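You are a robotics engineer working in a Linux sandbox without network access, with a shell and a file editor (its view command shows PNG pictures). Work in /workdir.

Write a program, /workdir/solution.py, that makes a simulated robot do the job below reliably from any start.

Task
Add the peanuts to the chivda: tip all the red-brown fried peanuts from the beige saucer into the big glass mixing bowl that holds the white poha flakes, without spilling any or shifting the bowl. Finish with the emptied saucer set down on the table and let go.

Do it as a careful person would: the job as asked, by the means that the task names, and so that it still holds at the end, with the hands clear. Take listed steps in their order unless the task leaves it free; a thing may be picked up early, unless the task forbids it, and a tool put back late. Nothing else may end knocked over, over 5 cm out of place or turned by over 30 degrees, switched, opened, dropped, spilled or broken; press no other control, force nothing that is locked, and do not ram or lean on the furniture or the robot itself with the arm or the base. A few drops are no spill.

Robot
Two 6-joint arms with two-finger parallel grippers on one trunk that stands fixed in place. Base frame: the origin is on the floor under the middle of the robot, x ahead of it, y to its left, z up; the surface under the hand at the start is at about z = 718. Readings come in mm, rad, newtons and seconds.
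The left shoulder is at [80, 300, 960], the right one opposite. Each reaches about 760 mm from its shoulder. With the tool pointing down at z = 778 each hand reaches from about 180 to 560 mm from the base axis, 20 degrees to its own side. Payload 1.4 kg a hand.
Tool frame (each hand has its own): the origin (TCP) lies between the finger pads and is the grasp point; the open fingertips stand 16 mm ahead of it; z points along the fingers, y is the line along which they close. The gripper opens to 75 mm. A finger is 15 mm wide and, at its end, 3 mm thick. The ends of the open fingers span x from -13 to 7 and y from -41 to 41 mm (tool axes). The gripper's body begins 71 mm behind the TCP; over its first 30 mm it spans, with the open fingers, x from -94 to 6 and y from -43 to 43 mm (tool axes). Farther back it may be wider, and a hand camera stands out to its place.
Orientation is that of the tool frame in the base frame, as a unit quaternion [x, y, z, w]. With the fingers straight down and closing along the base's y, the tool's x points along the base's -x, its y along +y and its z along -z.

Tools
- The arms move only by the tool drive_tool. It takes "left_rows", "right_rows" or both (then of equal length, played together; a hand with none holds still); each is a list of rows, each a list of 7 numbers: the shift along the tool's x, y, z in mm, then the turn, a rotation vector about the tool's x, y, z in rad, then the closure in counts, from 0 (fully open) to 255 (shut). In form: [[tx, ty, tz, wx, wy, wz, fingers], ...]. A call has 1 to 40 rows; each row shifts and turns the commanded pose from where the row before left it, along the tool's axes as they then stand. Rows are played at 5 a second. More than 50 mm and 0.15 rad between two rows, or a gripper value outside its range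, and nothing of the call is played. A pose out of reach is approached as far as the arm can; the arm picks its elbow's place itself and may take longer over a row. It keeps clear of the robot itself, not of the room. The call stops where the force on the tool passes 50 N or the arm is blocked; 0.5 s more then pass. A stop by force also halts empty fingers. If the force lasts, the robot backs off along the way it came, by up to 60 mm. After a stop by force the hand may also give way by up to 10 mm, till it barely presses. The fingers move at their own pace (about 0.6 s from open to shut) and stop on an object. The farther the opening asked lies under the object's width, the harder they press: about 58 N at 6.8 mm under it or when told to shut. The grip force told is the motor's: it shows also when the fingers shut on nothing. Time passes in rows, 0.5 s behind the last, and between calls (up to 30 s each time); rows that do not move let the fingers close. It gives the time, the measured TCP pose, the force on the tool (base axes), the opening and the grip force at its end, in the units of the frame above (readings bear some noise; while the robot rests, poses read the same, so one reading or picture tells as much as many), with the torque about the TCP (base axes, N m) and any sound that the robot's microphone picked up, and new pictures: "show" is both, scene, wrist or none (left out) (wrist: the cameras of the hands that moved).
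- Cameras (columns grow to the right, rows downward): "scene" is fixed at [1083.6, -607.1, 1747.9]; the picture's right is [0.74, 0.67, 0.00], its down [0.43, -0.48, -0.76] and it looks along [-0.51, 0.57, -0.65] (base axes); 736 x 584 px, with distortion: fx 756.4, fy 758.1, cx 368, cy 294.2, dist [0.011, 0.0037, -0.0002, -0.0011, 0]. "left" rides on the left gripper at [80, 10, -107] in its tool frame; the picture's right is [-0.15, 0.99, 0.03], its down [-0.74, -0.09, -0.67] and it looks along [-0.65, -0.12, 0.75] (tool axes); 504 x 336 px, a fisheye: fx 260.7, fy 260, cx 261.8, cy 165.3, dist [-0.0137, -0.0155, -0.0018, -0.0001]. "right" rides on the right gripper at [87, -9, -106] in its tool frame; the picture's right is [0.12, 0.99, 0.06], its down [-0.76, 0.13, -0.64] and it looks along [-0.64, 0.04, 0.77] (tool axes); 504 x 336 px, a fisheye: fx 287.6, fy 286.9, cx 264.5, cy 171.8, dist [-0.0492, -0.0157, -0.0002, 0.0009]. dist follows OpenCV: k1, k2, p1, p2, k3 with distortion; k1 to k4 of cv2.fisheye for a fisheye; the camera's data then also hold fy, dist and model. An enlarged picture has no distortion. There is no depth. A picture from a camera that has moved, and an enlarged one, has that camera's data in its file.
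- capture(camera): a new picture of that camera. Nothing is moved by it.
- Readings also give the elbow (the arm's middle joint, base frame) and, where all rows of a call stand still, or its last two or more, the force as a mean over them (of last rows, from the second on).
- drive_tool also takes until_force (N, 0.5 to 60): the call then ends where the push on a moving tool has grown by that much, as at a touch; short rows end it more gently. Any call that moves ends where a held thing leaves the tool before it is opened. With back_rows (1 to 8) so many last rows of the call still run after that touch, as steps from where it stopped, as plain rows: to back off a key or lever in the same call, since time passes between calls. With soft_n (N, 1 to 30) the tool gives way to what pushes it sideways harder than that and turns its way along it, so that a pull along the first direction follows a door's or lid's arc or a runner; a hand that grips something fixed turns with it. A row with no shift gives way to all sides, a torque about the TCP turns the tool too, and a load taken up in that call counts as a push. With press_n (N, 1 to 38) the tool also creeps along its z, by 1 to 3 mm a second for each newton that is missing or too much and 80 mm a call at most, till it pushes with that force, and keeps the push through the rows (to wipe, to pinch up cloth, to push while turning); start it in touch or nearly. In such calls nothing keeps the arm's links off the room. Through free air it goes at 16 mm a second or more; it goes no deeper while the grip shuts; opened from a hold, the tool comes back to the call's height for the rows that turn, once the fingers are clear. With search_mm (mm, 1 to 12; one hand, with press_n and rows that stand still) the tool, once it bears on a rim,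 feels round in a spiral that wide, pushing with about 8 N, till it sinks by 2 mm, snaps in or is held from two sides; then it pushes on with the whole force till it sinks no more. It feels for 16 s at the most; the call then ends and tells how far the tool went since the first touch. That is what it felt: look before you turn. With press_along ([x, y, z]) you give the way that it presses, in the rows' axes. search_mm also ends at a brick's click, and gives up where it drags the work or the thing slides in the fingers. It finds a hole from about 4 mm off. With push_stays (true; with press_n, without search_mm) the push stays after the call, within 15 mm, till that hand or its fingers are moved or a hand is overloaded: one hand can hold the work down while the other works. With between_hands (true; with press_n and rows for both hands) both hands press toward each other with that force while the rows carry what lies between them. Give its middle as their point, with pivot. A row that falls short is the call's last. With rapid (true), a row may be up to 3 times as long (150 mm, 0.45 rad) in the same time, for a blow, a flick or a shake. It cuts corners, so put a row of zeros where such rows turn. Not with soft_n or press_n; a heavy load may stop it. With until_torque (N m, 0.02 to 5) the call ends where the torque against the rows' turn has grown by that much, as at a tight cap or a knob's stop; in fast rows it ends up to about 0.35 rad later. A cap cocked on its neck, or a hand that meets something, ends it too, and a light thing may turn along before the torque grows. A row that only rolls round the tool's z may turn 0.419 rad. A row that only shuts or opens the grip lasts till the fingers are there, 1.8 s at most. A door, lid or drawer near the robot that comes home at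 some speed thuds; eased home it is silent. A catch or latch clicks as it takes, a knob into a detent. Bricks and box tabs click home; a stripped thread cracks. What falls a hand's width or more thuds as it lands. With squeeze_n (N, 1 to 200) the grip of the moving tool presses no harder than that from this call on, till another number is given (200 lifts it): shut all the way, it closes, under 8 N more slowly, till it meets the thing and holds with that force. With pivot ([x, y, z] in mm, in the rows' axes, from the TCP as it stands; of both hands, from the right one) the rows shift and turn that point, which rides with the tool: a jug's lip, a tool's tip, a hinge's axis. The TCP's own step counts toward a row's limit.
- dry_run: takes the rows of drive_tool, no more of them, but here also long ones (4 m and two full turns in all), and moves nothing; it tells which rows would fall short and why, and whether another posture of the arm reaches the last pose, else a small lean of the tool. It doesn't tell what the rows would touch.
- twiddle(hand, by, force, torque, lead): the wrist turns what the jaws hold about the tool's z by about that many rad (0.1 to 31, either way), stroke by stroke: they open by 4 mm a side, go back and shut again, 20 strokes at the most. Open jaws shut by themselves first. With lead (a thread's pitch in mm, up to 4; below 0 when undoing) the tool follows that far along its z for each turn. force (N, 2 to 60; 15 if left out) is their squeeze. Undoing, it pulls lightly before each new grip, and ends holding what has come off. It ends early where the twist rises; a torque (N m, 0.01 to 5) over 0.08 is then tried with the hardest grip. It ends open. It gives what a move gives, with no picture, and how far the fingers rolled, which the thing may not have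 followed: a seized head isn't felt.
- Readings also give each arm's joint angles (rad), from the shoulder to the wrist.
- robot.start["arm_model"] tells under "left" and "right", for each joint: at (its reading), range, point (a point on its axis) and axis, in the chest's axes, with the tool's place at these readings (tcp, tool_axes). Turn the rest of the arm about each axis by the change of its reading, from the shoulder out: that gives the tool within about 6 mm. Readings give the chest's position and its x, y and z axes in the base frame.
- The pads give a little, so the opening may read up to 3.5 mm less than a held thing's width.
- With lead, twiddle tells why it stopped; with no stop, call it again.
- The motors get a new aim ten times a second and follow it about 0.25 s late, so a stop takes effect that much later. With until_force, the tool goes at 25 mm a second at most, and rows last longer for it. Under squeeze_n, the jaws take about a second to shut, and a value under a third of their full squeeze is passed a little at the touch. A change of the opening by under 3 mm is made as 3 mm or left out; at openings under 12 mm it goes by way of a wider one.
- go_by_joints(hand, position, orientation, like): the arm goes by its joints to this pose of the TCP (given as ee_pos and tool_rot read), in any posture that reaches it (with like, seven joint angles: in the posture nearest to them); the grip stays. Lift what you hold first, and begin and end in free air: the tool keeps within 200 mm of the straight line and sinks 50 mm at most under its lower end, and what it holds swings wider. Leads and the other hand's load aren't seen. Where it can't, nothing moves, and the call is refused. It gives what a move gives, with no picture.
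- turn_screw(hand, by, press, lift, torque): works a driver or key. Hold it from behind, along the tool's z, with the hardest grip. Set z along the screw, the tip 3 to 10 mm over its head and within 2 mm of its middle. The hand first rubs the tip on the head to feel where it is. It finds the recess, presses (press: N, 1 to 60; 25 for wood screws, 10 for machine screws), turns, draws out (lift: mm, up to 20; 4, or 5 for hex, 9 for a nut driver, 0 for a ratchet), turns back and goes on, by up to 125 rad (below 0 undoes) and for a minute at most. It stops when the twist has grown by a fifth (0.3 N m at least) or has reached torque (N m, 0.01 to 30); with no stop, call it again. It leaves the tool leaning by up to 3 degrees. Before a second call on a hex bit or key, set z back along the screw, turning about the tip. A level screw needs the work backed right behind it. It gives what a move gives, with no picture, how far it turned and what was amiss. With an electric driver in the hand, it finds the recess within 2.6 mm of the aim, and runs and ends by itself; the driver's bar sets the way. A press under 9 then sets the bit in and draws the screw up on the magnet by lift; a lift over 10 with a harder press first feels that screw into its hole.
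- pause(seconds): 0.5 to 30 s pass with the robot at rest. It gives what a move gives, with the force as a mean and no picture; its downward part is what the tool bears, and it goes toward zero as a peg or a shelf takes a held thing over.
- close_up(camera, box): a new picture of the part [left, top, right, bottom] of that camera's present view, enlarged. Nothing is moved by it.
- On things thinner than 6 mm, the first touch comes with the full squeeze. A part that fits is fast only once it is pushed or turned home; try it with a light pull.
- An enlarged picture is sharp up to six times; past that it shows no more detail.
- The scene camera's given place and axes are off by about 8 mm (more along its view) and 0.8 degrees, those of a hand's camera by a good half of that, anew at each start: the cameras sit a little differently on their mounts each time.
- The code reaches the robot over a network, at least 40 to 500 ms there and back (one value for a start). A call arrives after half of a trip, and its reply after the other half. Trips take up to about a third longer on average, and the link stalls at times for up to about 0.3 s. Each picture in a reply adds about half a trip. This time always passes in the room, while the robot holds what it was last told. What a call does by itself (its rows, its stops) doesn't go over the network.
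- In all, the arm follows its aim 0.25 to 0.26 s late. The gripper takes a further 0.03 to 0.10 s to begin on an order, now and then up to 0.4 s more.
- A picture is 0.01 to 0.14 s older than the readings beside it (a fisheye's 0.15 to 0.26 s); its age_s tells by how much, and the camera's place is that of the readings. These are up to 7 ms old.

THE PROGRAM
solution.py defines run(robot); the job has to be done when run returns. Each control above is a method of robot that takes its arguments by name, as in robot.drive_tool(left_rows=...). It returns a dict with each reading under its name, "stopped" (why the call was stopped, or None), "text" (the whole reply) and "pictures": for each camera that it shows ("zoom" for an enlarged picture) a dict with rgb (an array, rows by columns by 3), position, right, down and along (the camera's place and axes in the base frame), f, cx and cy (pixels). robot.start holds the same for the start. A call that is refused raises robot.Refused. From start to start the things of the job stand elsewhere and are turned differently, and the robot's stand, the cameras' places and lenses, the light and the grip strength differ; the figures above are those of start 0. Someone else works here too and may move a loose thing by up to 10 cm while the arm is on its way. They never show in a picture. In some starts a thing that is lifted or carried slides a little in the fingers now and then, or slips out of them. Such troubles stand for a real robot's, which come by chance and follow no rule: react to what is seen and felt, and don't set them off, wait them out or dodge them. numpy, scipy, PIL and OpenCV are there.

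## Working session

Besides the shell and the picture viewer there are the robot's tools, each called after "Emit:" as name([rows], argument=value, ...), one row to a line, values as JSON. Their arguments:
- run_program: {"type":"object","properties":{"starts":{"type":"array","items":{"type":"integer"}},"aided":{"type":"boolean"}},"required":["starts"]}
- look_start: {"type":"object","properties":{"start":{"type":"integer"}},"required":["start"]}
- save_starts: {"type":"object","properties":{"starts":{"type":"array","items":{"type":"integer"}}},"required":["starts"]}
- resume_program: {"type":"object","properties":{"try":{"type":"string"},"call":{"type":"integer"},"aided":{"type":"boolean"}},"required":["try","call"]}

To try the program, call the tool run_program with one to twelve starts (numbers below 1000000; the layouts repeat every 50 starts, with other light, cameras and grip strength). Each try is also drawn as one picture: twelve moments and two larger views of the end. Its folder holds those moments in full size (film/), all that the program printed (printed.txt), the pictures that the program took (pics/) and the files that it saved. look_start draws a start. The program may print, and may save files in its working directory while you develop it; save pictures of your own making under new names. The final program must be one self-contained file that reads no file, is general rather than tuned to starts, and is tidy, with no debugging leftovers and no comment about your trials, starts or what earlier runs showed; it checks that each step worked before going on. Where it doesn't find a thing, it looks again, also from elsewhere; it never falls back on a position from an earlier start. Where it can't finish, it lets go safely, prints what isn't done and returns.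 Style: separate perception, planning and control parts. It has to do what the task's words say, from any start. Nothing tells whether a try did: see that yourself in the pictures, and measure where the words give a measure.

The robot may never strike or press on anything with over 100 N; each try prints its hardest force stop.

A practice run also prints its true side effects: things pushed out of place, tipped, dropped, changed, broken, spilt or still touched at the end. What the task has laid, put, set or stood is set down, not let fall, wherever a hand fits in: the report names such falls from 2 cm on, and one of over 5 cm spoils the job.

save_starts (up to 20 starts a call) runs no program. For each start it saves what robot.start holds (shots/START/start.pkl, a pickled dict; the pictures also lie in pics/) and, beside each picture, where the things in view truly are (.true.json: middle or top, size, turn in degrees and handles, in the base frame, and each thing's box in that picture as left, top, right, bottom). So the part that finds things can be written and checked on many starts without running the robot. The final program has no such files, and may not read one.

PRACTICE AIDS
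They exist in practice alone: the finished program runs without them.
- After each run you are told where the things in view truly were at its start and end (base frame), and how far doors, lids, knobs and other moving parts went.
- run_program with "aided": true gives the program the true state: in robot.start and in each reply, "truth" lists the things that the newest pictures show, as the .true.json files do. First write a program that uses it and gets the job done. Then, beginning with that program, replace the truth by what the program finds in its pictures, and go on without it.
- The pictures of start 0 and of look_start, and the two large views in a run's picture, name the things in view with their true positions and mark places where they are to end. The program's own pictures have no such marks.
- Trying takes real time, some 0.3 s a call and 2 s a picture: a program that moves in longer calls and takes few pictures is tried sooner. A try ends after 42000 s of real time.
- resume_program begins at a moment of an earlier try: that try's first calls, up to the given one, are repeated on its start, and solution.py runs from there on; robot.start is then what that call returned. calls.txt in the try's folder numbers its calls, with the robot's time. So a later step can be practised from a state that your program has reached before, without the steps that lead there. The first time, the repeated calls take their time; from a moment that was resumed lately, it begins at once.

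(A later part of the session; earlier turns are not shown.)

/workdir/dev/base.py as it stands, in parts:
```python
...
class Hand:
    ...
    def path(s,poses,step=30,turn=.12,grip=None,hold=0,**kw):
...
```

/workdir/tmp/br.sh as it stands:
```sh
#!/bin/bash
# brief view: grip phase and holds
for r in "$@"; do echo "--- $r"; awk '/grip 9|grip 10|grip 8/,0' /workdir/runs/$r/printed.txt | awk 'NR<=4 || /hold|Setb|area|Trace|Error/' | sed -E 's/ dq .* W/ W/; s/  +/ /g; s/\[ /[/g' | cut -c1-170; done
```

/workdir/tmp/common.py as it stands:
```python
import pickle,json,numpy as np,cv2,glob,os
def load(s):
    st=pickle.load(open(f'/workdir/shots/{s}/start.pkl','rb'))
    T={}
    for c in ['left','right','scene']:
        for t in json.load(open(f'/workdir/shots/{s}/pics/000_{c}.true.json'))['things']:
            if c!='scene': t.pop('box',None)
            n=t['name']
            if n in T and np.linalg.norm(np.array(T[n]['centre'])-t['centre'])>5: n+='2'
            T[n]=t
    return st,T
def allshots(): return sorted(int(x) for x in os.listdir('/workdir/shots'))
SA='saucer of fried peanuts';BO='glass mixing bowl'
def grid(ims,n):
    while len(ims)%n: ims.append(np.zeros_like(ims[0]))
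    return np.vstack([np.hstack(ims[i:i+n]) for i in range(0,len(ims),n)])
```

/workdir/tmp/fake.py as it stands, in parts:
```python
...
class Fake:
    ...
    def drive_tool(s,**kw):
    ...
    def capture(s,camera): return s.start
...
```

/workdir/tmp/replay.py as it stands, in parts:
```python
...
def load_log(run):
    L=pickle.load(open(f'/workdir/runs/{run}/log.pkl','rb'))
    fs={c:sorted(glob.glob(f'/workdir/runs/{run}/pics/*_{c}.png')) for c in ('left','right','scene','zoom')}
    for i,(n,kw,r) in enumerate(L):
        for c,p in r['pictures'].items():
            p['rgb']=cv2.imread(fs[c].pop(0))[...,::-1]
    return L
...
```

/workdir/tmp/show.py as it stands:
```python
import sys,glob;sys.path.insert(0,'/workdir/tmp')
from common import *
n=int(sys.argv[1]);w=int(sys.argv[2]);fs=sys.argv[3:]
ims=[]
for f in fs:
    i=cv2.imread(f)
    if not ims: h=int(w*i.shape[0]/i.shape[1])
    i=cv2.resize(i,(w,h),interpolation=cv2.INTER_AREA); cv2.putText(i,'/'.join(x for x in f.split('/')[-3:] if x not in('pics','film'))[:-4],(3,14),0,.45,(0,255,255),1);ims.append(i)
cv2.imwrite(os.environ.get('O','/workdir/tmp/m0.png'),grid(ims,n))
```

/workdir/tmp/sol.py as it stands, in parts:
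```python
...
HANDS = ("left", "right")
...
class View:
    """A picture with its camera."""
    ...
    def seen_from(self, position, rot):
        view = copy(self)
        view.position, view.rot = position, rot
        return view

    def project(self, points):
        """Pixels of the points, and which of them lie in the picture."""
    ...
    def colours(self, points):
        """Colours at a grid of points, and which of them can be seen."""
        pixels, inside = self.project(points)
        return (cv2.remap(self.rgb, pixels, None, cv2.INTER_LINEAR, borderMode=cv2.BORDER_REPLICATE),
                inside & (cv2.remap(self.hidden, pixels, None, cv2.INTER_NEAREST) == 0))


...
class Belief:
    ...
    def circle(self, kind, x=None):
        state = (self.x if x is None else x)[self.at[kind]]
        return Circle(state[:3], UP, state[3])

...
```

Emit:
resume_program(try="020_start26", call=39)

```text
start 26: the program ran to its end; ended at 67 s after 1 calls; force stops 0; side effects: peanut plate tipped; spilled 1 ml, and the words allow no drop; peanut plate is still touched; picture: runs/021_start26/film.png
truly, at the start (base frame, mm): saucer of fried peanuts middle [391.0, -52.0, 828.0], turned 135.0 degrees; glass mixing bowl middle [757.0, 130.0, 884.0], turned -22.0 degrees; saucer of chana dal middle [563.0, 430.0, 825.0], turned -109.0 degrees; spoon middle [641.0, -329.0, 823.0], turned 41.0 degrees; teaspoon middle [681.0, -405.0, 821.0], turned 13.0 degrees; steel snack bowl middle [556.0, 603.0, 835.0], turned -121.0 degrees; flowered plate middle [711.0, -141.0, 825.0], turned -56.0 degrees; round wooden board middle [727.0, 146.0, 827.0], turned -84.0 degrees; openwork place mat middle [749.0, 152.0, 814.0], turned -84.0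 degrees; steel snack bowl middle [676.0, 571.0, 835.0], turned -64.0 degrees; napkin middle [710.0, -535.0, 815.0], its own corners [[594.0, -442.0, 814.0], [595.0, -449.0, 815.0], [602.0, -446.0, 816.0], [605.0, -443.0, 817.0]], 26% lying open; kitchen scale tare button middle [499.0, 705.0, 833.0], slid to -0.0 (shut 0.0, open 2.0); artificial fir tree middle [834.0, 324.0, 899.0], turned -84.0 degrees
truly, at the end (base frame, mm): saucer of fried peanuts middle [736.0, 63.0, 981.0], turned 156.0 degrees; glass mixing bowl middle [757.0, 130.0, 884.0], turned -22.0 degrees; round wooden board middle [727.0, 146.0, 827.0], turned -84.0 degrees; openwork place mat middle [749.0, 152.0, 814.0], turned -84.0 degrees; artificial spider plant middle [865.0, -57.0, 912.0], turned -84.0 degrees; flowered plate middle [711.0, -141.0, 825.0], turned -56.0 degrees; artificial parsley plant middle [935.0, 25.0, 894.0], turned -84.0 degrees; mosaic lantern middle [949.0, 143.0, 914.0], turned -84.0 degrees; artificial fir tree middle [834.0, 324.0, 899.0], turned -84.0 degrees; artificial boxwood plant middle [927.0, 269.0, 894.0], turned -84.0 degrees; saucer of chana dal middle [563.0, 430.0, 825.0], turned -109.0 degrees; chilli cup middle [850.0, -239.0, 825.0], turned -128.0 degrees; spoon middle [641.0, -329.0, 823.0], turned 41.0 degrees; cut glass beaker middle [1091.0, 44.0, 895.0], turned -84.0 degrees; white flower dish middle [1077.0, 226.0, 862.0], turned -84.0 degrees
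truly, parts that move: kitchen scale tare button slides from 0 (shut) to 2 (open) mm: -0 at the start, -0 to -0 on the way, -0 at the end
```

Emit:
resume_program(try="020_start26", call=26)

```text
start 26: the program ran to its end; ended at 43 s after 1 calls; force stops 0; side effects: spilled 1 ml, and the words allow no drop; peanut plate is still touched; picture: runs/022_start26/film.png
truly, at the start (base frame, mm): saucer of fried peanuts middle [391.0, -52.0, 828.0], turned 135.0 degrees; glass mixing bowl middle [757.0, 130.0, 884.0], turned -22.0 degrees; saucer of chana dal middle [563.0, 430.0, 825.0], turned -109.0 degrees; spoon middle [641.0, -329.0, 823.0], turned 41.0 degrees; teaspoon middle [681.0, -405.0, 821.0], turned 13.0 degrees; steel snack bowl middle [556.0, 603.0, 835.0], turned -121.0 degrees; flowered plate middle [711.0, -141.0, 825.0], turned -56.0 degrees; round wooden board middle [727.0, 146.0, 827.0], turned -84.0 degrees; openwork place mat middle [749.0, 152.0, 814.0], turned -84.0 degrees; steel snack bowl middle [676.0, 571.0, 835.0], turned -64.0 degrees; napkin middle [710.0, -535.0, 815.0], its own corners [[594.0, -442.0, 814.0], [595.0, -449.0, 815.0], [602.0, -446.0, 816.0], [605.0, -443.0, 817.0]], 26% lying open; kitchen scale tare button middle [499.0, 705.0, 833.0], slid to -0.0 (shut 0.0, open 2.0); artificial fir tree middle [834.0, 324.0, 899.0], turned -84.0 degrees
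truly, at the end (base frame, mm): saucer of fried peanuts middle [387.0, -51.0, 829.0], turned 135.0 degrees; glass mixing bowl middle [757.0, 130.0, 884.0], turned -22.0 degrees; flowered plate middle [711.0, -141.0, 825.0], turned -56.0 degrees; round wooden board middle [727.0, 146.0, 827.0], turned -84.0 degrees; spoon middle [641.0, -329.0, 823.0], turned 41.0 degrees
truly, parts that move: kitchen scale tare button slides from 0 (shut) to 2 (open) mm: -0 at the start, -0 to -0 on the way, -0 at the end
```

```bash
cd /workdir && tmp/br.sh 020_start26 | cut -c1-170 | head -6; grep 'sees saucer' runs/020_start26/printed.txt | cut -c1-110
```

```text
--- 020_start26
[22 37.1] grip 9.0 8.6 0.0
[23 39.0] move l err [-1.3 -0.5 -0.3] W 2.40 f [-3.3, 2.7, 0.6] op 8.6
[24 40.7] grip 0.0 5.3 7.2
[25 41.7] grip 0.0 5.0 30.3
[26 41.7] hold bite [8.3 2.1] cx -4.5 rot [-0.6 1.2 1.1] 0.69/0.59 op 5.0 tilt 1.5 true 2 err [-3.7 0.7 0.2] 
[  1   0.0] sees saucer scene True [395.4 -61.5 840.8] r 72.8 [ 4.4 -9.5 -2.2] (1.00 1.00 d60 s0.9)
[  4   7.4] sees saucer scene True [393.6 -59.4 843.8] r 72.9 [ 2.6 -7.4  0.8] (1.00 1.00 d0 s1.5) (1.00 1.00 
[  9  17.6] sees saucer left True [385.5 -53.4 843.4] r 73.8 [-5.5 -1.4  0.4] (1.00 1.00 d0 s2.2) (1.00 1.00 d
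[ 13  26.4] sees saucer left True [386.4 -51.8 843.4] r 73.8 [-4.6  0.2  0.4] (0.89 0.97 d0 s2.5) (0.89 0.97 d
[ 15  27.9] sees saucer left True [386.3 -51.8 843. ] r 73.8 [-4.7  0.2 -0. ] (0.91 0.99 d0 s0.5) (0.91 0.99 d
[ 17  31.7] sees saucer left True [386.  -51.8 841.4] r 73.9 [-5.   0.2 -1.6] (0.88 1.00 d0 s0.5) (0.88 1.00 d
[ 19  33.2] sees saucer left True [385.9 -51.8 840.9] r 73.9 [-5.1  0.2 -2.1] (0.88 1.00 d0 s0.2) (0.88 1.00 d
[ 21  35.3] sees saucer left True [385.9 -51.7 840.8] r 73.9 [-5.1  0.3 -2.2] (0.87 1.00 d0 s0.3) (0.87 1.00 d
[ 63 126.3] sees saucer left True [385.6 -49.1 841. ] r 73.9 [-3.4  1.9 -2. ] (0.95 1.00 d0 s0.8) (0.95 1.00 d
```

Emit:
resume_program(try="020_start26", call=23)

```text
start 26: the program ran to its end; ended at 41 s after 1 calls; force stops 0; side effects: the hand isn't clear of peanut plate; picture: runs/023_start26/film.png
truly, at the start (base frame, mm): saucer of fried peanuts middle [391.0, -52.0, 828.0], turned 135.0 degrees; glass mixing bowl middle [757.0, 130.0, 884.0], turned -22.0 degrees; saucer of chana dal middle [563.0, 430.0, 825.0], turned -109.0 degrees; spoon middle [641.0, -329.0, 823.0], turned 41.0 degrees; teaspoon middle [681.0, -405.0, 821.0], turned 13.0 degrees; steel snack bowl middle [556.0, 603.0, 835.0], turned -121.0 degrees; flowered plate middle [711.0, -141.0, 825.0], turned -56.0 degrees; round wooden board middle [727.0, 146.0, 827.0], turned -84.0 degrees; openwork place mat middle [749.0, 152.0, 814.0], turned -84.0 degrees; steel snack bowl middle [676.0, 571.0, 835.0], turned -64.0 degrees; napkin middle [710.0, -535.0, 815.0], its own corners [[594.0, -442.0, 814.0], [595.0, -449.0, 815.0], [602.0, -446.0, 816.0], [605.0, -443.0, 817.0]], 26% lying open; kitchen scale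 tare button middle [499.0, 705.0, 833.0], slid to -0.0 (shut 0.0, open 2.0); artificial fir tree middle [834.0, 324.0, 899.0], turned -84.0 degrees
truly, at the end (base frame, mm): saucer of fried peanuts middle [387.0, -49.0, 828.0], turned 136.0 degrees; glass mixing bowl middle [757.0, 130.0, 884.0], turned -22.0 degrees; flowered plate middle [711.0, -141.0, 825.0], turned -56.0 degrees; round wooden board middle [727.0, 146.0, 827.0], turned -84.0 degrees; spoon middle [641.0, -329.0, 823.0], turned 41.0 degrees
truly, parts that move: kitchen scale tare button slides from 0 (shut) to 2 (open) mm: -0 at the start, -0 to -0 on the way, -0 at the end
```

```bash
cd /workdir && ls runs | tail -3 && cat > solution.py <<'E'
import cv2, numpy as np
def run(robot):
    def snap(i):
        r=robot.close_up(camera='scene',box=[190,325,340,444])
        cv2.imwrite(f'z{i}.png',np.asarray(r['pictures']['zoom']['rgb'])[...,::-1])
        r=robot.close_up(camera='left',box=[200,110,380,230])
        cv2.imwrite(f'w{i}.png',np.asarray(r['pictures']['zoom']['rgb'])[...,::-1])
        r=robot.capture(camera='scene')
        cv2.imwrite(f's{i}.png',np.asarray(r['pictures']['scene']['rgb'])[...,::-1])
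    snap(0)
    r=robot.drive_tool(left_rows=[[0,0,0,0,0,0,255]]*2); print(r['left_opening'],r['left_gripper_force'],[k for k in r if 'sound' in k])
    snap(1)
E
```

```text
021_start26
022_start26
023_start26
```

Emit:
resume_program(try="020_start26", call=23)

```text
start 26: the program ran to its end; ended at 42 s after 7 calls; force stops 0; side effects: spilled 1 ml, and the words allow no drop; peanut plate is still touched; picture: runs/024_start26/film.png
truly, at the start (base frame, mm): saucer of fried peanuts middle [391.0, -52.0, 828.0], turned 135.0 degrees; glass mixing bowl middle [757.0, 130.0, 884.0], turned -22.0 degrees; saucer of chana dal middle [563.0, 430.0, 825.0], turned -109.0 degrees; spoon middle [641.0, -329.0, 823.0], turned 41.0 degrees; teaspoon middle [681.0, -405.0, 821.0], turned 13.0 degrees; steel snack bowl middle [556.0, 603.0, 835.0], turned -121.0 degrees; flowered plate middle [711.0, -141.0, 825.0], turned -56.0 degrees; round wooden board middle [727.0, 146.0, 827.0], turned -84.0 degrees; openwork place mat middle [749.0, 152.0, 814.0], turned -84.0 degrees; steel snack bowl middle [676.0, 571.0, 835.0], turned -64.0 degrees; napkin middle [710.0, -535.0, 815.0], its own corners [[594.0, -442.0, 814.0], [595.0, -449.0, 815.0], [602.0, -446.0, 816.0], [605.0, -443.0, 817.0]], 26% lying open; kitchen scale tare button middle [499.0, 705.0, 833.0], slid to -0.0 (shut 0.0, open 2.0); artificial fir tree middle [834.0, 324.0, 899.0], turned -84.0 degrees
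truly, at the end (base frame, mm): saucer of fried peanuts middle [387.0, -51.0, 829.0], turned 135.0 degrees; glass mixing bowl middle [757.0, 130.0, 884.0], turned -22.0 degrees; flowered plate middle [711.0, -141.0, 825.0], turned -56.0 degrees; round wooden board middle [727.0, 146.0, 827.0], turned -84.0 degrees; spoon middle [641.0, -329.0, 823.0], turned 41.0 degrees
truly, parts that move: kitchen scale tare button slides from 0 (shut) to 2 (open) mm: -0 at the start, -0 to -0 on the way, -0 at the end
5.3 7.1 []
```

```bash
cd /workdir/runs/024_start26 && python3 - <<'E'
import cv2,numpy as np
a=cv2.imread('s0.png');b=cv2.imread('s1.png')
d=np.clip(cv2.absdiff(cv2.GaussianBlur(a,(0,0),1.2),cv2.GaussianBlur(b,(0,0),1.2)).astype(int)*6,0,255).astype(np.uint8)
cv2.imwrite('/workdir/tmp/d.png',d)
E
python3 /workdir/tmp/show.py 2 640 w0.png w1.png z1.png /workdir/tmp/d.png
```

```text
(no output)
```

View /workdir/tmp/m0.png

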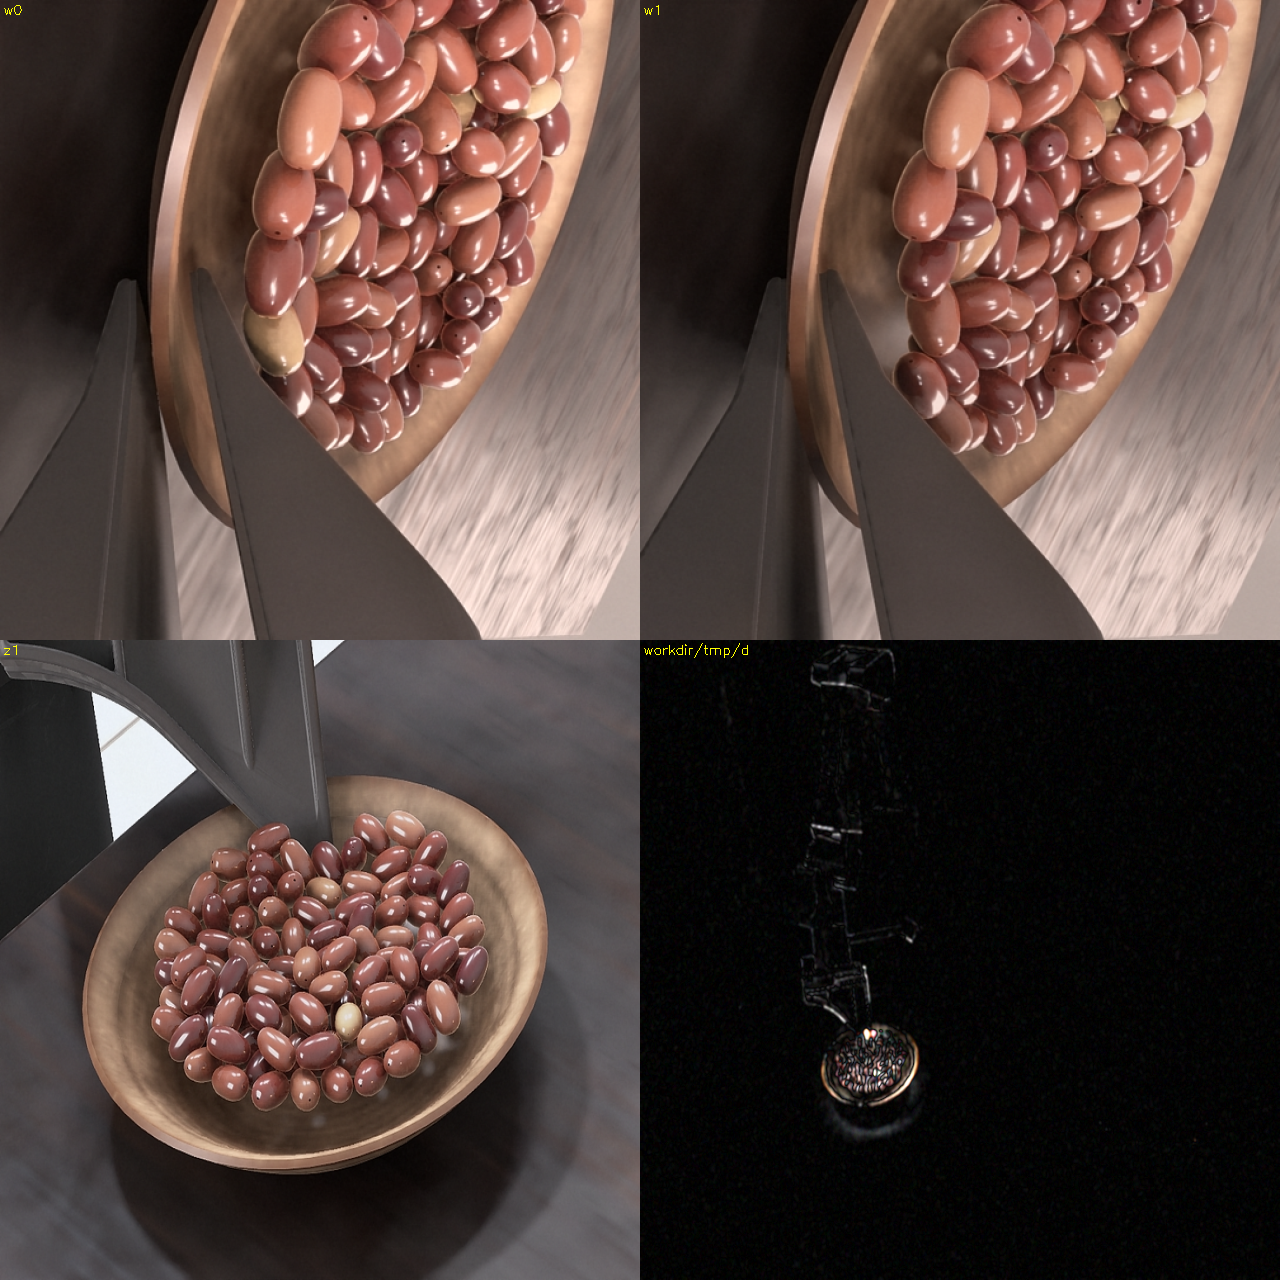

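```bash
cd /workdir/runs/024_start26 && python3 - <<'E'
import cv2,numpy as np
I=[cv2.imread(f'z{i}.png') for i in (0,1)]
h,w=I[0].shape[:2];print(h,w)
cv2.imwrite('/workdir/tmp/m0.png',np.hstack([cv2.resize(a[int(.12*h):int(.55*h),int(.25*w):int(.75*w)],None,fx=1.6,fy=1.6,interpolation=cv2.INTER_CUBIC) for a in I]))
E
```

```text
582 736
```

View /workdir/tmp/m0.png

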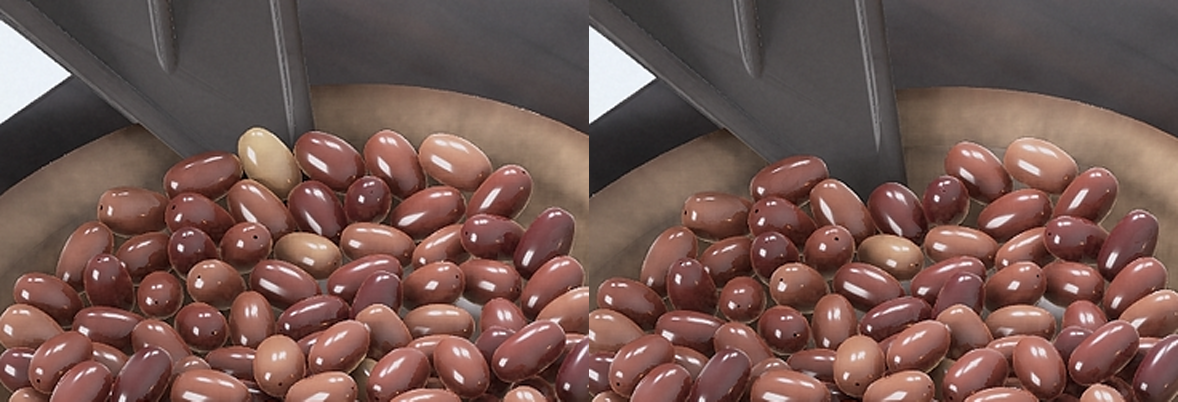

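```bash
cd /workdir && python3 - <<'E'
import pickle,numpy as np
L=pickle.load(open('runs/020_start26/log.pkl','rb'))
np.set_printoptions(suppress=True,precision=3)
for i in (20,22,23): 
    R=np.array(L[i][1]['left_rows']);print(i,len(R),R[:,:6].sum(0),R[-1,6],{k:v for k,v in L[i][1].items() if k!='left_rows'})
for i in (19,21,26):
    print(i,[(t['centre'],t.get('tilt')) for t in L[i][2]['truth'] if 'peanut' in t['name']])
from scipy.spatial.transform import Rotation as Ro
print(Ro.from_quat(L[23][2]['left_tool_rot']).as_matrix())
E
cat > solution.py <<'E'
import cv2, numpy as np
def run(robot):
    Z=[]
    def snap():
        r=robot.close_up(camera='scene',box=[225,335,305,398])
        Z.append(cv2.resize(np.asarray(r['pictures']['zoom']['rgb'])[...,::-1],(480,380),interpolation=cv2.INTER_AREA))
        print([(t['centre'],t.get('tilt')) for t in r['truth'] if 'peanut' in t['name']])
    def go(rows,**k):
        r=robot.drive_tool(left_rows=rows,**k); print(r['left_opening'],r['left_gripper_force'],r['left_ee_pos'],end=' '); snap()
    snap()
    c=255*(1-9/75)
    go([[0,0,0,0,0,0,c]]*2,squeeze_n=6)
    for i in range(3): go([[0,0,1.9,0,0,0,c]]*3)
    go([[0,0,0,0,0,0,255]]*2)
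    cv2.imwrite('z.png',np.vstack([np.hstack(Z[:3]),np.hstack(Z[3:])]))
E
```

```text
20 7 [-1.956  1.027 16.694 -0.    -0.012 -0.003] 180.2 {}
22 2 [0. 0. 0. 0. 0. 0.] 224.4 {'squeeze_n': 6.0}
23 7 [ 1.342  0.508 17.24  -0.003  0.002 -0.001] 224.4 {}
19 [([391.0, -52.0, 828.0], 0)]
21 [([391.0, -52.0, 828.0], 0)]
26 [([387.0, -51.0, 829.0], 2)]
[[ 0.54   0.615  0.574]
 [ 0.841 -0.362 -0.403]
 [-0.04   0.7   -0.713]]
```

Emit:
resume_program(try="020_start26", call=21, aided=true)

```text
start 26: the program ran to its end; ended at 43 s after 11 calls; force stops 0; side effects: peanut plate is still touched; picture: runs/025_start26/film.png
truly, at the start (base frame, mm): saucer of fried peanuts middle [391.0, -52.0, 828.0], turned 135.0 degrees; glass mixing bowl middle [757.0, 130.0, 884.0], turned -22.0 degrees; saucer of chana dal middle [563.0, 430.0, 825.0], turned -109.0 degrees; spoon middle [641.0, -329.0, 823.0], turned 41.0 degrees; teaspoon middle [681.0, -405.0, 821.0], turned 13.0 degrees; steel snack bowl middle [556.0, 603.0, 835.0], turned -121.0 degrees; flowered plate middle [711.0, -141.0, 825.0], turned -56.0 degrees; round wooden board middle [727.0, 146.0, 827.0], turned -84.0 degrees; openwork place mat middle [749.0, 152.0, 814.0], turned -84.0 degrees; steel snack bowl middle [676.0, 571.0, 835.0], turned -64.0 degrees; napkin middle [710.0, -535.0, 815.0], its own corners [[594.0, -442.0, 814.0], [595.0, -449.0, 815.0], [602.0, -446.0, 816.0], [605.0, -443.0, 817.0]], 26% lying open; kitchen scale tare button middle [499.0, 705.0, 833.0], slid to -0.0 (shut 0.0, open 2.0); artificial fir tree middle [834.0, 324.0, 899.0], turned -84.0 degrees
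truly, at the end (base frame, mm): saucer of fried peanuts middle [386.0, -50.0, 829.0], turned 134.0 degrees; glass mixing bowl middle [757.0, 130.0, 884.0], turned -22.0 degrees; flowered plate middle [711.0, -141.0, 825.0], turned -56.0 degrees; round wooden board middle [727.0, 146.0, 827.0], turned -84.0 degrees; spoon middle [641.0, -329.0, 823.0], turned 41.0 degrees
truly, parts that move: kitchen scale tare button slides from 0 (shut) to 2 (open) mm: -0 at the start, -0 to -0 on the way, -0 at the end
[([391.0, -52.0, 828.0], 0)]
8.6 0.1 [317.7, -11.4, 857.8] [([386.0, -48.0, 828.0], 0)]
8.6 0.0 [319.9, -12.1, 851.9] [([386.0, -48.0, 828.0], 0)]
8.6 0.0 [323.5, -14.7, 848.5] [([386.0, -48.0, 828.0], 0)]
8.6 0.0 [327.2, -17.7, 845.1] [([386.0, -48.0, 828.0], 0)]
5.4 7.3 [327.1, -18.1, 845.1] [([386.0, -50.0, 829.0], 2)]
```

View /workdir/runs/025_start26/z.png

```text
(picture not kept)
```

```bash
cd /workdir && cat > solution.py <<'E'
import cv2, numpy as np
def run(robot):
    Z=[]
    def snap():
        r=robot.close_up(camera='scene',box=[215,335,315,414])
        Z.append(cv2.resize(np.asarray(r['pictures']['zoom']['rgb'])[...,::-1],(400,316),interpolation=cv2.INTER_AREA))
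        print([(t['centre'],t.get('tilt')) for t in r['truth'] if 'peanut' in t['name']])
    def go(f,u,c=255,n=4,s=True):
        v=f*np.array([0,.7,.71])+u*np.array([0,.7,-.71])
        r=robot.drive_tool(left_rows=[[*(v/n),0,0,0,c]]*n); print(r['left_opening'],r['left_ee_pos'],end=' ')
        if s: snap()
    go(-11,14,180,s=False); go(0,0,s=False); go(45,0)
    for i in range(5): go(4,-9 if i==0 else -5)
    cv2.imwrite('z.png',np.vstack([np.hstack(Z[:3]),np.hstack(Z[3:])]))
E
```

```text
(no output)
```

Emit:
resume_program(try="020_start26", call=21, aided=true)

```text
start 26: the program ran to its end; ended at 47 s after 14 calls; force stops 0; side effects: none; picture: runs/026_start26/film.png
truly, at the start (base frame, mm): saucer of fried peanuts middle [391.0, -52.0, 828.0], turned 135.0 degrees; glass mixing bowl middle [757.0, 130.0, 884.0], turned -22.0 degrees; saucer of chana dal middle [563.0, 430.0, 825.0], turned -109.0 degrees; spoon middle [641.0, -329.0, 823.0], turned 41.0 degrees; teaspoon middle [681.0, -405.0, 821.0], turned 13.0 degrees; steel snack bowl middle [556.0, 603.0, 835.0], turned -121.0 degrees; flowered plate middle [711.0, -141.0, 825.0], turned -56.0 degrees; round wooden board middle [727.0, 146.0, 827.0], turned -84.0 degrees; openwork place mat middle [749.0, 152.0, 814.0], turned -84.0 degrees; steel snack bowl middle [676.0, 571.0, 835.0], turned -64.0 degrees; napkin middle [710.0, -535.0, 815.0], its own corners [[594.0, -442.0, 814.0], [595.0, -449.0, 815.0], [602.0, -446.0, 816.0], [605.0, -443.0, 817.0]], 26% lying open; kitchen scale tare button middle [499.0, 705.0, 833.0], slid to -0.0 (shut 0.0, open 2.0); artificial fir tree middle [834.0, 324.0, 899.0], turned -84.0 degrees
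truly, at the end (base frame, mm): saucer of fried peanuts middle [392.0, -53.0, 828.0], turned 135.0 degrees; glass mixing bowl middle [757.0, 130.0, 884.0], turned -22.0 degrees; flowered plate middle [711.0, -141.0, 825.0], turned -56.0 degrees; spoon middle [641.0, -329.0, 823.0], turned 41.0 degrees; round wooden board middle [727.0, 146.0, 827.0], turned -84.0 degrees; openwork place mat middle [749.0, 152.0, 814.0], turned -84.0 degrees
truly, parts that move: kitchen scale tare button slides from 0 (shut) to 2 (open) mm: -0 at the start, -0 to -0 on the way, -0 at the end
22.2 [312.4, -9.5, 870.1] 0.0 [311.2, -8.9, 869.0] 0.0 [347.4, -29.7, 872.2] [([391.0, -52.0, 828.0], 0)]
0.0 [349.1, -30.5, 861.0] [([391.0, -52.0, 828.0], 0)]
0.0 [353.1, -34.0, 856.3] [([391.0, -52.0, 828.0], 0)]
0.0 [356.4, -35.7, 851.7] [([391.0, -52.0, 828.0], 0)]
0.0 [359.8, -37.8, 846.9] [([391.0, -52.0, 828.0], 0)]
0.0 [364.0, -42.6, 843.9] [([392.0, -53.0, 828.0], 0)]
```

View /workdir/runs/026_start26/z.png

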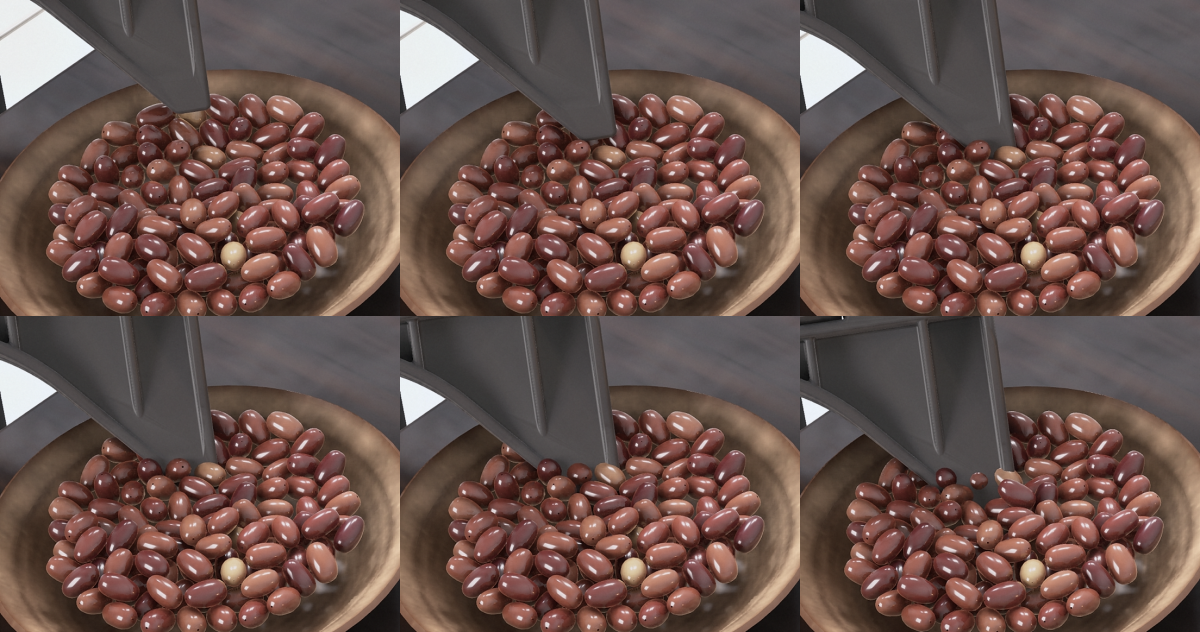

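```bash
cd /workdir && cat > solution.py <<'E'
import cv2, numpy as np
def run(robot):
    Z=[];W=[]
    def snap():
        r=robot.close_up(camera='scene',box=[235,340,295,387])
        Z.append(cv2.resize(np.asarray(r['pictures']['zoom']['rgb'])[...,::-1],(300,237),interpolation=cv2.INTER_AREA))
        r=robot.close_up(camera='left',box=[205,140,325,220])
        W.append(cv2.resize(np.asarray(r['pictures']['zoom']['rgb'])[...,::-1],(300,200),interpolation=cv2.INTER_AREA))
        print([(t['centre'],t.get('tilt')) for t in r['truth'] if 'peanut' in t['name']])
    def go(rows,s=True,**k):
        r=robot.drive_tool(left_rows=rows,**k); print(r['left_opening'],r['left_contact_force'],r['left_ee_pos'],end=' ')
        if s: snap()
    c=255*(1-9/75)
    go([[0,0,0,0,0,0,c]]*2,False,squeeze_n=6)
    go([[0,0,2,0,0,0,c]]*7)
    for i in range(4): go([[0,0,1,0,0,0,c]]*3)
    go([[0,0,0,0,0,0,255]]*2)
    cv2.imwrite('z.png',np.vstack([np.hstack(Z[:3]),np.hstack(W[:3]),np.hstack(Z[3:]),np.hstack(W[3:])]))
E
```

```text
(no output)
```

Emit:
resume_program(try="020_start26", call=21, aided=true)

```text
start 26: the program ran to its end; ended at 47 s after 19 calls; force stops 0; side effects: peanut plate is still touched; picture: runs/027_start26/film.png
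truly, at the start (base frame, mm): saucer of fried peanuts middle [391.0, -52.0, 828.0], turned 135.0 degrees; glass mixing bowl middle [757.0, 130.0, 884.0], turned -22.0 degrees; saucer of chana dal middle [563.0, 430.0, 825.0], turned -109.0 degrees; spoon middle [641.0, -329.0, 823.0], turned 41.0 degrees; teaspoon middle [681.0, -405.0, 821.0], turned 13.0 degrees; steel snack bowl middle [556.0, 603.0, 835.0], turned -121.0 degrees; flowered plate middle [711.0, -141.0, 825.0], turned -56.0 degrees; round wooden board middle [727.0, 146.0, 827.0], turned -84.0 degrees; openwork place mat middle [749.0, 152.0, 814.0], turned -84.0 degrees; steel snack bowl middle [676.0, 571.0, 835.0], turned -64.0 degrees; napkin middle [710.0, -535.0, 815.0], its own corners [[594.0, -442.0, 814.0], [595.0, -449.0, 815.0], [602.0, -446.0, 816.0], [605.0, -443.0, 817.0]], 26% lying open; kitchen scale tare button middle [499.0, 705.0, 833.0], slid to -0.0 (shut 0.0, open 2.0); artificial fir tree middle [834.0, 324.0, 899.0], turned -84.0 degrees
truly, at the end (base frame, mm): saucer of fried peanuts middle [387.0, -54.0, 830.0], turned 134.0 degrees; glass mixing bowl middle [757.0, 130.0, 884.0], turned -22.0 degrees; flowered plate middle [711.0, -141.0, 825.0], turned -56.0 degrees; round wooden board middle [727.0, 146.0, 827.0], turned -84.0 degrees; spoon middle [641.0, -329.0, 823.0], turned 41.0 degrees
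truly, parts that move: kitchen scale tare button slides from 0 (shut) to 2 (open) mm: -0 at the start, -0 to -0 on the way, -0 at the end
8.6 [-1.5, 1.6, 0.5] [317.7, -11.4, 858.1] 8.6 [-1.4, 3.4, 1.6] [326.0, -15.3, 846.6] [([387.0, -49.0, 828.0], 0)]
8.6 [-2.3, 2.5, 0.7] [327.4, -16.8, 844.9] [([387.0, -49.0, 828.0], 0)]
8.6 [-1.4, 2.3, 1.3] [328.8, -18.7, 843.3] [([387.0, -49.0, 828.0], 0)]
8.6 [-2.6, 1.5, 1.4] [331.4, -20.8, 841.8] [([388.0, -49.0, 828.0], 0)]
8.6 [-3.0, 2.0, 2.6] [333.3, -21.3, 840.1] [([388.0, -50.0, 828.0], 0)]
5.6 [-1.1, 1.1, 2.0] [333.6, -23.1, 839.9] [([387.0, -54.0, 830.0], 3)]
```

View /workdir/runs/027_start26/z.png

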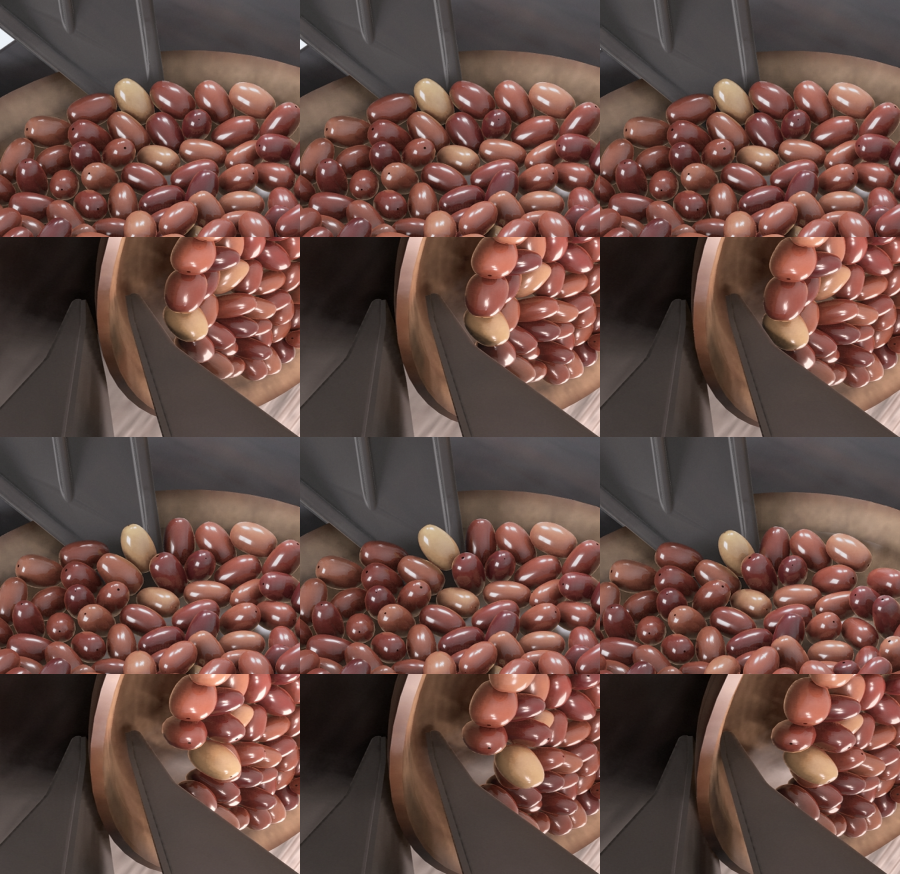

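```bash
cd /workdir && cat tmp/common.py tmp/replay.py tmp/h0.py
```

```text
import pickle,json,numpy as np,cv2,glob,os
def load(s):
    st=pickle.load(open(f'/workdir/shots/{s}/start.pkl','rb'))
    T={}
    for c in ['left','right','scene']:
        for t in json.load(open(f'/workdir/shots/{s}/pics/000_{c}.true.json'))['things']:
            if c!='scene': t.pop('box',None)
            n=t['name']
            if n in T and np.linalg.norm(np.array(T[n]['centre'])-t['centre'])>5: n+='2'
            T[n]=t
    return st,T
def allshots(): return sorted(int(x) for x in os.listdir('/workdir/shots'))
SA='saucer of fried peanuts';BO='glass mixing bowl'
def grid(ims,n):
    while len(ims)%n: ims.append(np.zeros_like(ims[0]))
    return np.vstack([np.hstack(ims[i:i+n]) for i in range(0,len(ims),n)])
"""replay.py RUN [calls...]: feeds the logged replies to the present program; draws overlays for the given capture calls"""
import sys;sys.path.insert(0,'/workdir/tmp')
from common import *
def load_log(run):
    L=pickle.load(open(f'/workdir/runs/{run}/log.pkl','rb'))
    fs={c:sorted(glob.glob(f'/workdir/runs/{run}/pics/*_{c}.png')) for c in ('left','right','scene','zoom')}
    for i,(n,kw,r) in enumerate(L):
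        for c,p in r['pictures'].items():
            p['rgb']=cv2.imread(fs[c].pop(0))[...,::-1]
    return L
class End(BaseException): pass
class Replay:
    replay=True
    class Refused(Exception): pass
    def __init__(s,run): s.L=load_log(run);s.start=s.L[0][2];s.i=0
    def nxt(s,name,kw):
        if s.i+1>=len(s.L): raise End
        if name=='drive_tool':
            rows=[v for k,v in kw.items() if k.endswith('_rows')][0]
            if len(rows)==40 and any(rows[-1][:6]): return [e for e in s.L[:s.i+1] if 't' in e[2]][-1][2]
            while True:
                s.i+=1
                if s.L[s.i][0]!=name: print('DIVERGED',s.i,name);raise End
                rows=[v for k,v in s.L[s.i][1].items() if k.endswith('_rows')][0]
                if s.L[s.i][2]['stopped'] or not(len(rows)==40 and any(rows[-1][:6])): return s.L[s.i][2]
        s.i+=1
        if s.L[s.i][0]!=name or kw.get('camera')!=s.L[s.i][1].get('camera'): print('DIVERGED',s.i,name);raise End
        return s.L[s.i][2]
    def __getattr__(s,name): return lambda **kw: s.nxt(name,kw)
def draw(view,circles,label,Z=2):
    im=np.ascontiguousarray(view.rgb[...,::-1]).clip(0,255).astype(np.uint8)
    im=cv2.resize(im,None,fx=Z,fy=Z,interpolation=cv2.INTER_CUBIC)
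    cs,_=cv2.findContours(cv2.resize(view.hidden,None,fx=Z,fy=Z,interpolation=0),cv2.RETR_LIST,cv2.CHAIN_APPROX_SIMPLE);cv2.drawContours(im,cs,-1,(255,100,0),1)
    for c,col in zip(circles,[(0,255,0),(0,255,255),(255,0,255)]):
        for p in view.project(circle_points(c,60))[0]: cv2.circle(im,tuple(((p+.5)*Z-.5).round().astype(int).tolist()),2,col,-1)
    cv2.putText(im,label,(5,25),0,.8,(0,255,255),2);return im
from sol import circle_points
if __name__=='__main__':
    import soldev as S
    R=Replay(sys.argv[1]);want=[int(a) for a in sys.argv[2:]];ims={}
    os_,oh=S.Job.sees,S.Job.check_hold
    def show(j,shot,kind):
        if R.i in want:
            cs=[j.belief.circle(kind)]+([S.Circle(j.held[0],j.held[1][:,2],j.saucer.radius)] if j.hold else [])
            ims[R.i]=cv2.resize(draw(j.belief.view(shot),cs,f'{R.i}'),(756,504),interpolation=cv2.INTER_AREA)
    def sees(j,kind,shot):
        r=os_(j,kind,shot);show(j,shot,kind);return r
    def ch(j):
        r=oh(j);show(j,r,S.BOWL);return r
    S.Job.sees,S.Job.check_hold=sees,ch
    try: S.run(R)
    except End: pass
    if ims: cv2.imwrite('/workdir/tmp/m0.png',grid(list(ims.values()),2))
# collect held views from replays
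import sys;sys.path.insert(0,'/workdir/tmp')
from replay import *
import sol as S
out=pickle.load(open('/workdir/tmp/held.pkl','rb')) if os.path.exists('/workdir/tmp/held.pkl') else {}
ot=S.trace_held
for run in sys.argv[1:]:
    R=Replay(run);out[run]=[]
    def th(view,tool,hold,radius,*a):
        T={t['name']:t for t in R.L[R.i][2].get('truth') or []}
        d=dict(view.__dict__);d['rgb']=d['rgb'].round().astype(np.uint8)
        out[run].append((R.i,d,tool,hold.side,radius,T.get(SA)));return ot(view,tool,hold,radius,*a)
    S.trace_held=th
    try: S.run(R)
    except End: pass
pickle.dump(out,open('/workdir/tmp/held.pkl','wb'))
```

```bash
cd /workdir && cat > tmp/g1.py <<'E'
"""g1.py RUN..: the fingers at the edge and after the grip, drawn in the tool's y-z plane (x=+7), 4 px a mm"""
import sys;sys.path.insert(0,'/workdir/tmp')
from replay import *
from sol import *
def plane(L,i,hand,x=7,Z=3.5):
    r=[e for e in L[:i+1] if 't' in e[2]][-1][2]
    v=View(L[i][2]['pictures'][hand]);p=np.array(r[hand+'_ee_pos']);R=Rotation.from_quat(r[hand+'_tool_rot']).as_matrix()
    y,z=np.meshgrid(np.arange(-25,25,1/Z),np.arange(30,-35,-1/Z))
    im=np.ascontiguousarray(v.colours(p+np.stack([x+0*y,y,z],-1)@R.T)[0][...,::-1]);im=(255*(im/255)**.6).astype(np.uint8)
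    o=r[hand+'_opening']
    for s in(-1,1):
        for zz in (16,6,-4,-14,-24): cv2.circle(im,(int((25+s*o/2)*Z),int((30-zz)*Z)),1,(0,255,0),-1)
    return im,o
if __name__=='__main__':
  ims=[]
  for run in sys.argv[1:]:
    L=load_log(run)
    k=[i for i,e in enumerate(L) if 'squeeze_n' in e[1]][0];hand=[a for a in L[k][1] if a.endswith('_rows')][0][:-5]
    j=[i for i in range(k,len(L)) if L[i][0]=='capture'][0]
    a,_=plane(L,k-1,hand);b,o=plane(L,j,hand)
    cv2.putText(a,run[9:],(3,14),0,.5,(0,255,255),1);cv2.putText(b,str(o),(3,14),0,.5,(0,255,255),1);ims+=[a,b]
  cv2.imwrite('/workdir/tmp/m0.png',grid(ims,8))
E
python3 tmp/g1.py $(ls runs | grep ^020)
```

```text
(no output)
```

View /workdir/tmp/m0.png

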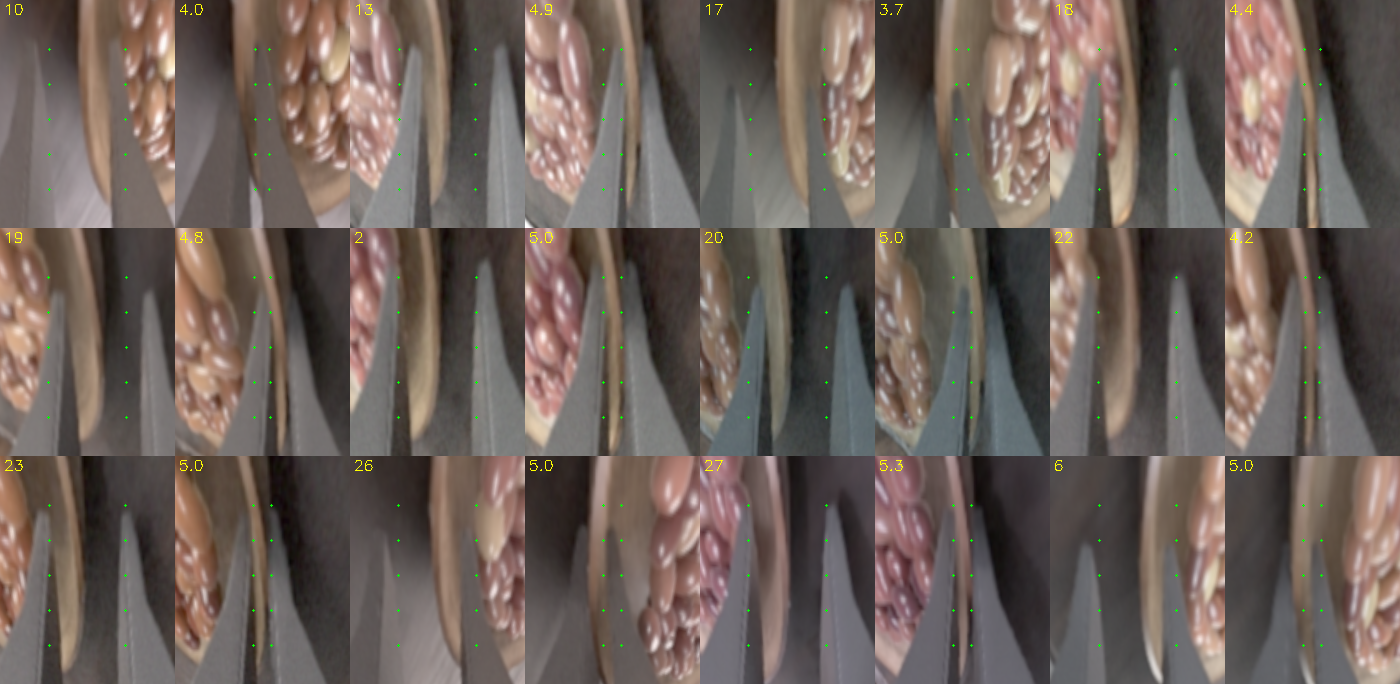

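```bash
cd /workdir && cat > tmp/f0.py <<'E'
import sys;sys.path.insert(0,'/workdir/tmp')
from common import *
from sol import *
def tool_view(r,pic,hand):
    v=View(pic);p=np.array(r[hand+'_ee_pos']);R=Rotation.from_quat(r[hand+'_tool_rot']).as_matrix()
    return v.seen_from((v.position-p)@R,R.T@v.rot),r[hand+'_opening']
def views():
    return [(f'{s}{h[0]}',*tool_view(st,st['pictures'][h],h)) for s in allshots() for st in [load(s)[0]] for h in HANDS]
def overlay(v,o,lines,Z=2,off=np.zeros(3),box=None):
    im=(255*(v.rgb[...,::-1]/255)**.6).astype(np.uint8);im=cv2.resize(im,None,fx=Z,fy=Z,interpolation=cv2.INTER_CUBIC)
    for L in lines:
        for s in(1,-1):
            P=(np.array(L,float)+[0,o/2,0])*[1,s,1]-off
            Q=np.concatenate([np.linspace(a,b,6) for a,b in zip(P,P[1:])])
            for p in v.project(Q)[0]: cv2.circle(im,tuple(((p+.5)*Z-.5).round().astype(int).tolist()),1,(0,255,0),-1)
            for p in v.project(P)[0]: cv2.circle(im,tuple(((p+.5)*Z-.5).round().astype(int).tolist()),2,(0,0,255),-1)
    return im
if __name__=='__main__':
    V=views();print(len(V),np.mean([v.position for _,v,_ in V],0),np.std([v.position for _,v,_ in V],0))
    L=[[(7,22,-45),(7,9,-20),(7,3,16),(7,0,16),(-10,0,16),(-45,0,-35)],[(7,0,16),(7,0,-50)]]
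    cv2.imwrite('/workdir/tmp/m0.png',grid([overlay(v,o,L,3)[330:,150:-150] for _,v,o in (V[0],V[13])],1))
E
python3 tmp/f0.py
```

```text
120 [  81.89922753   -0.46185917 -104.07744665] [3.42729115 8.46674691 1.86862796]
```

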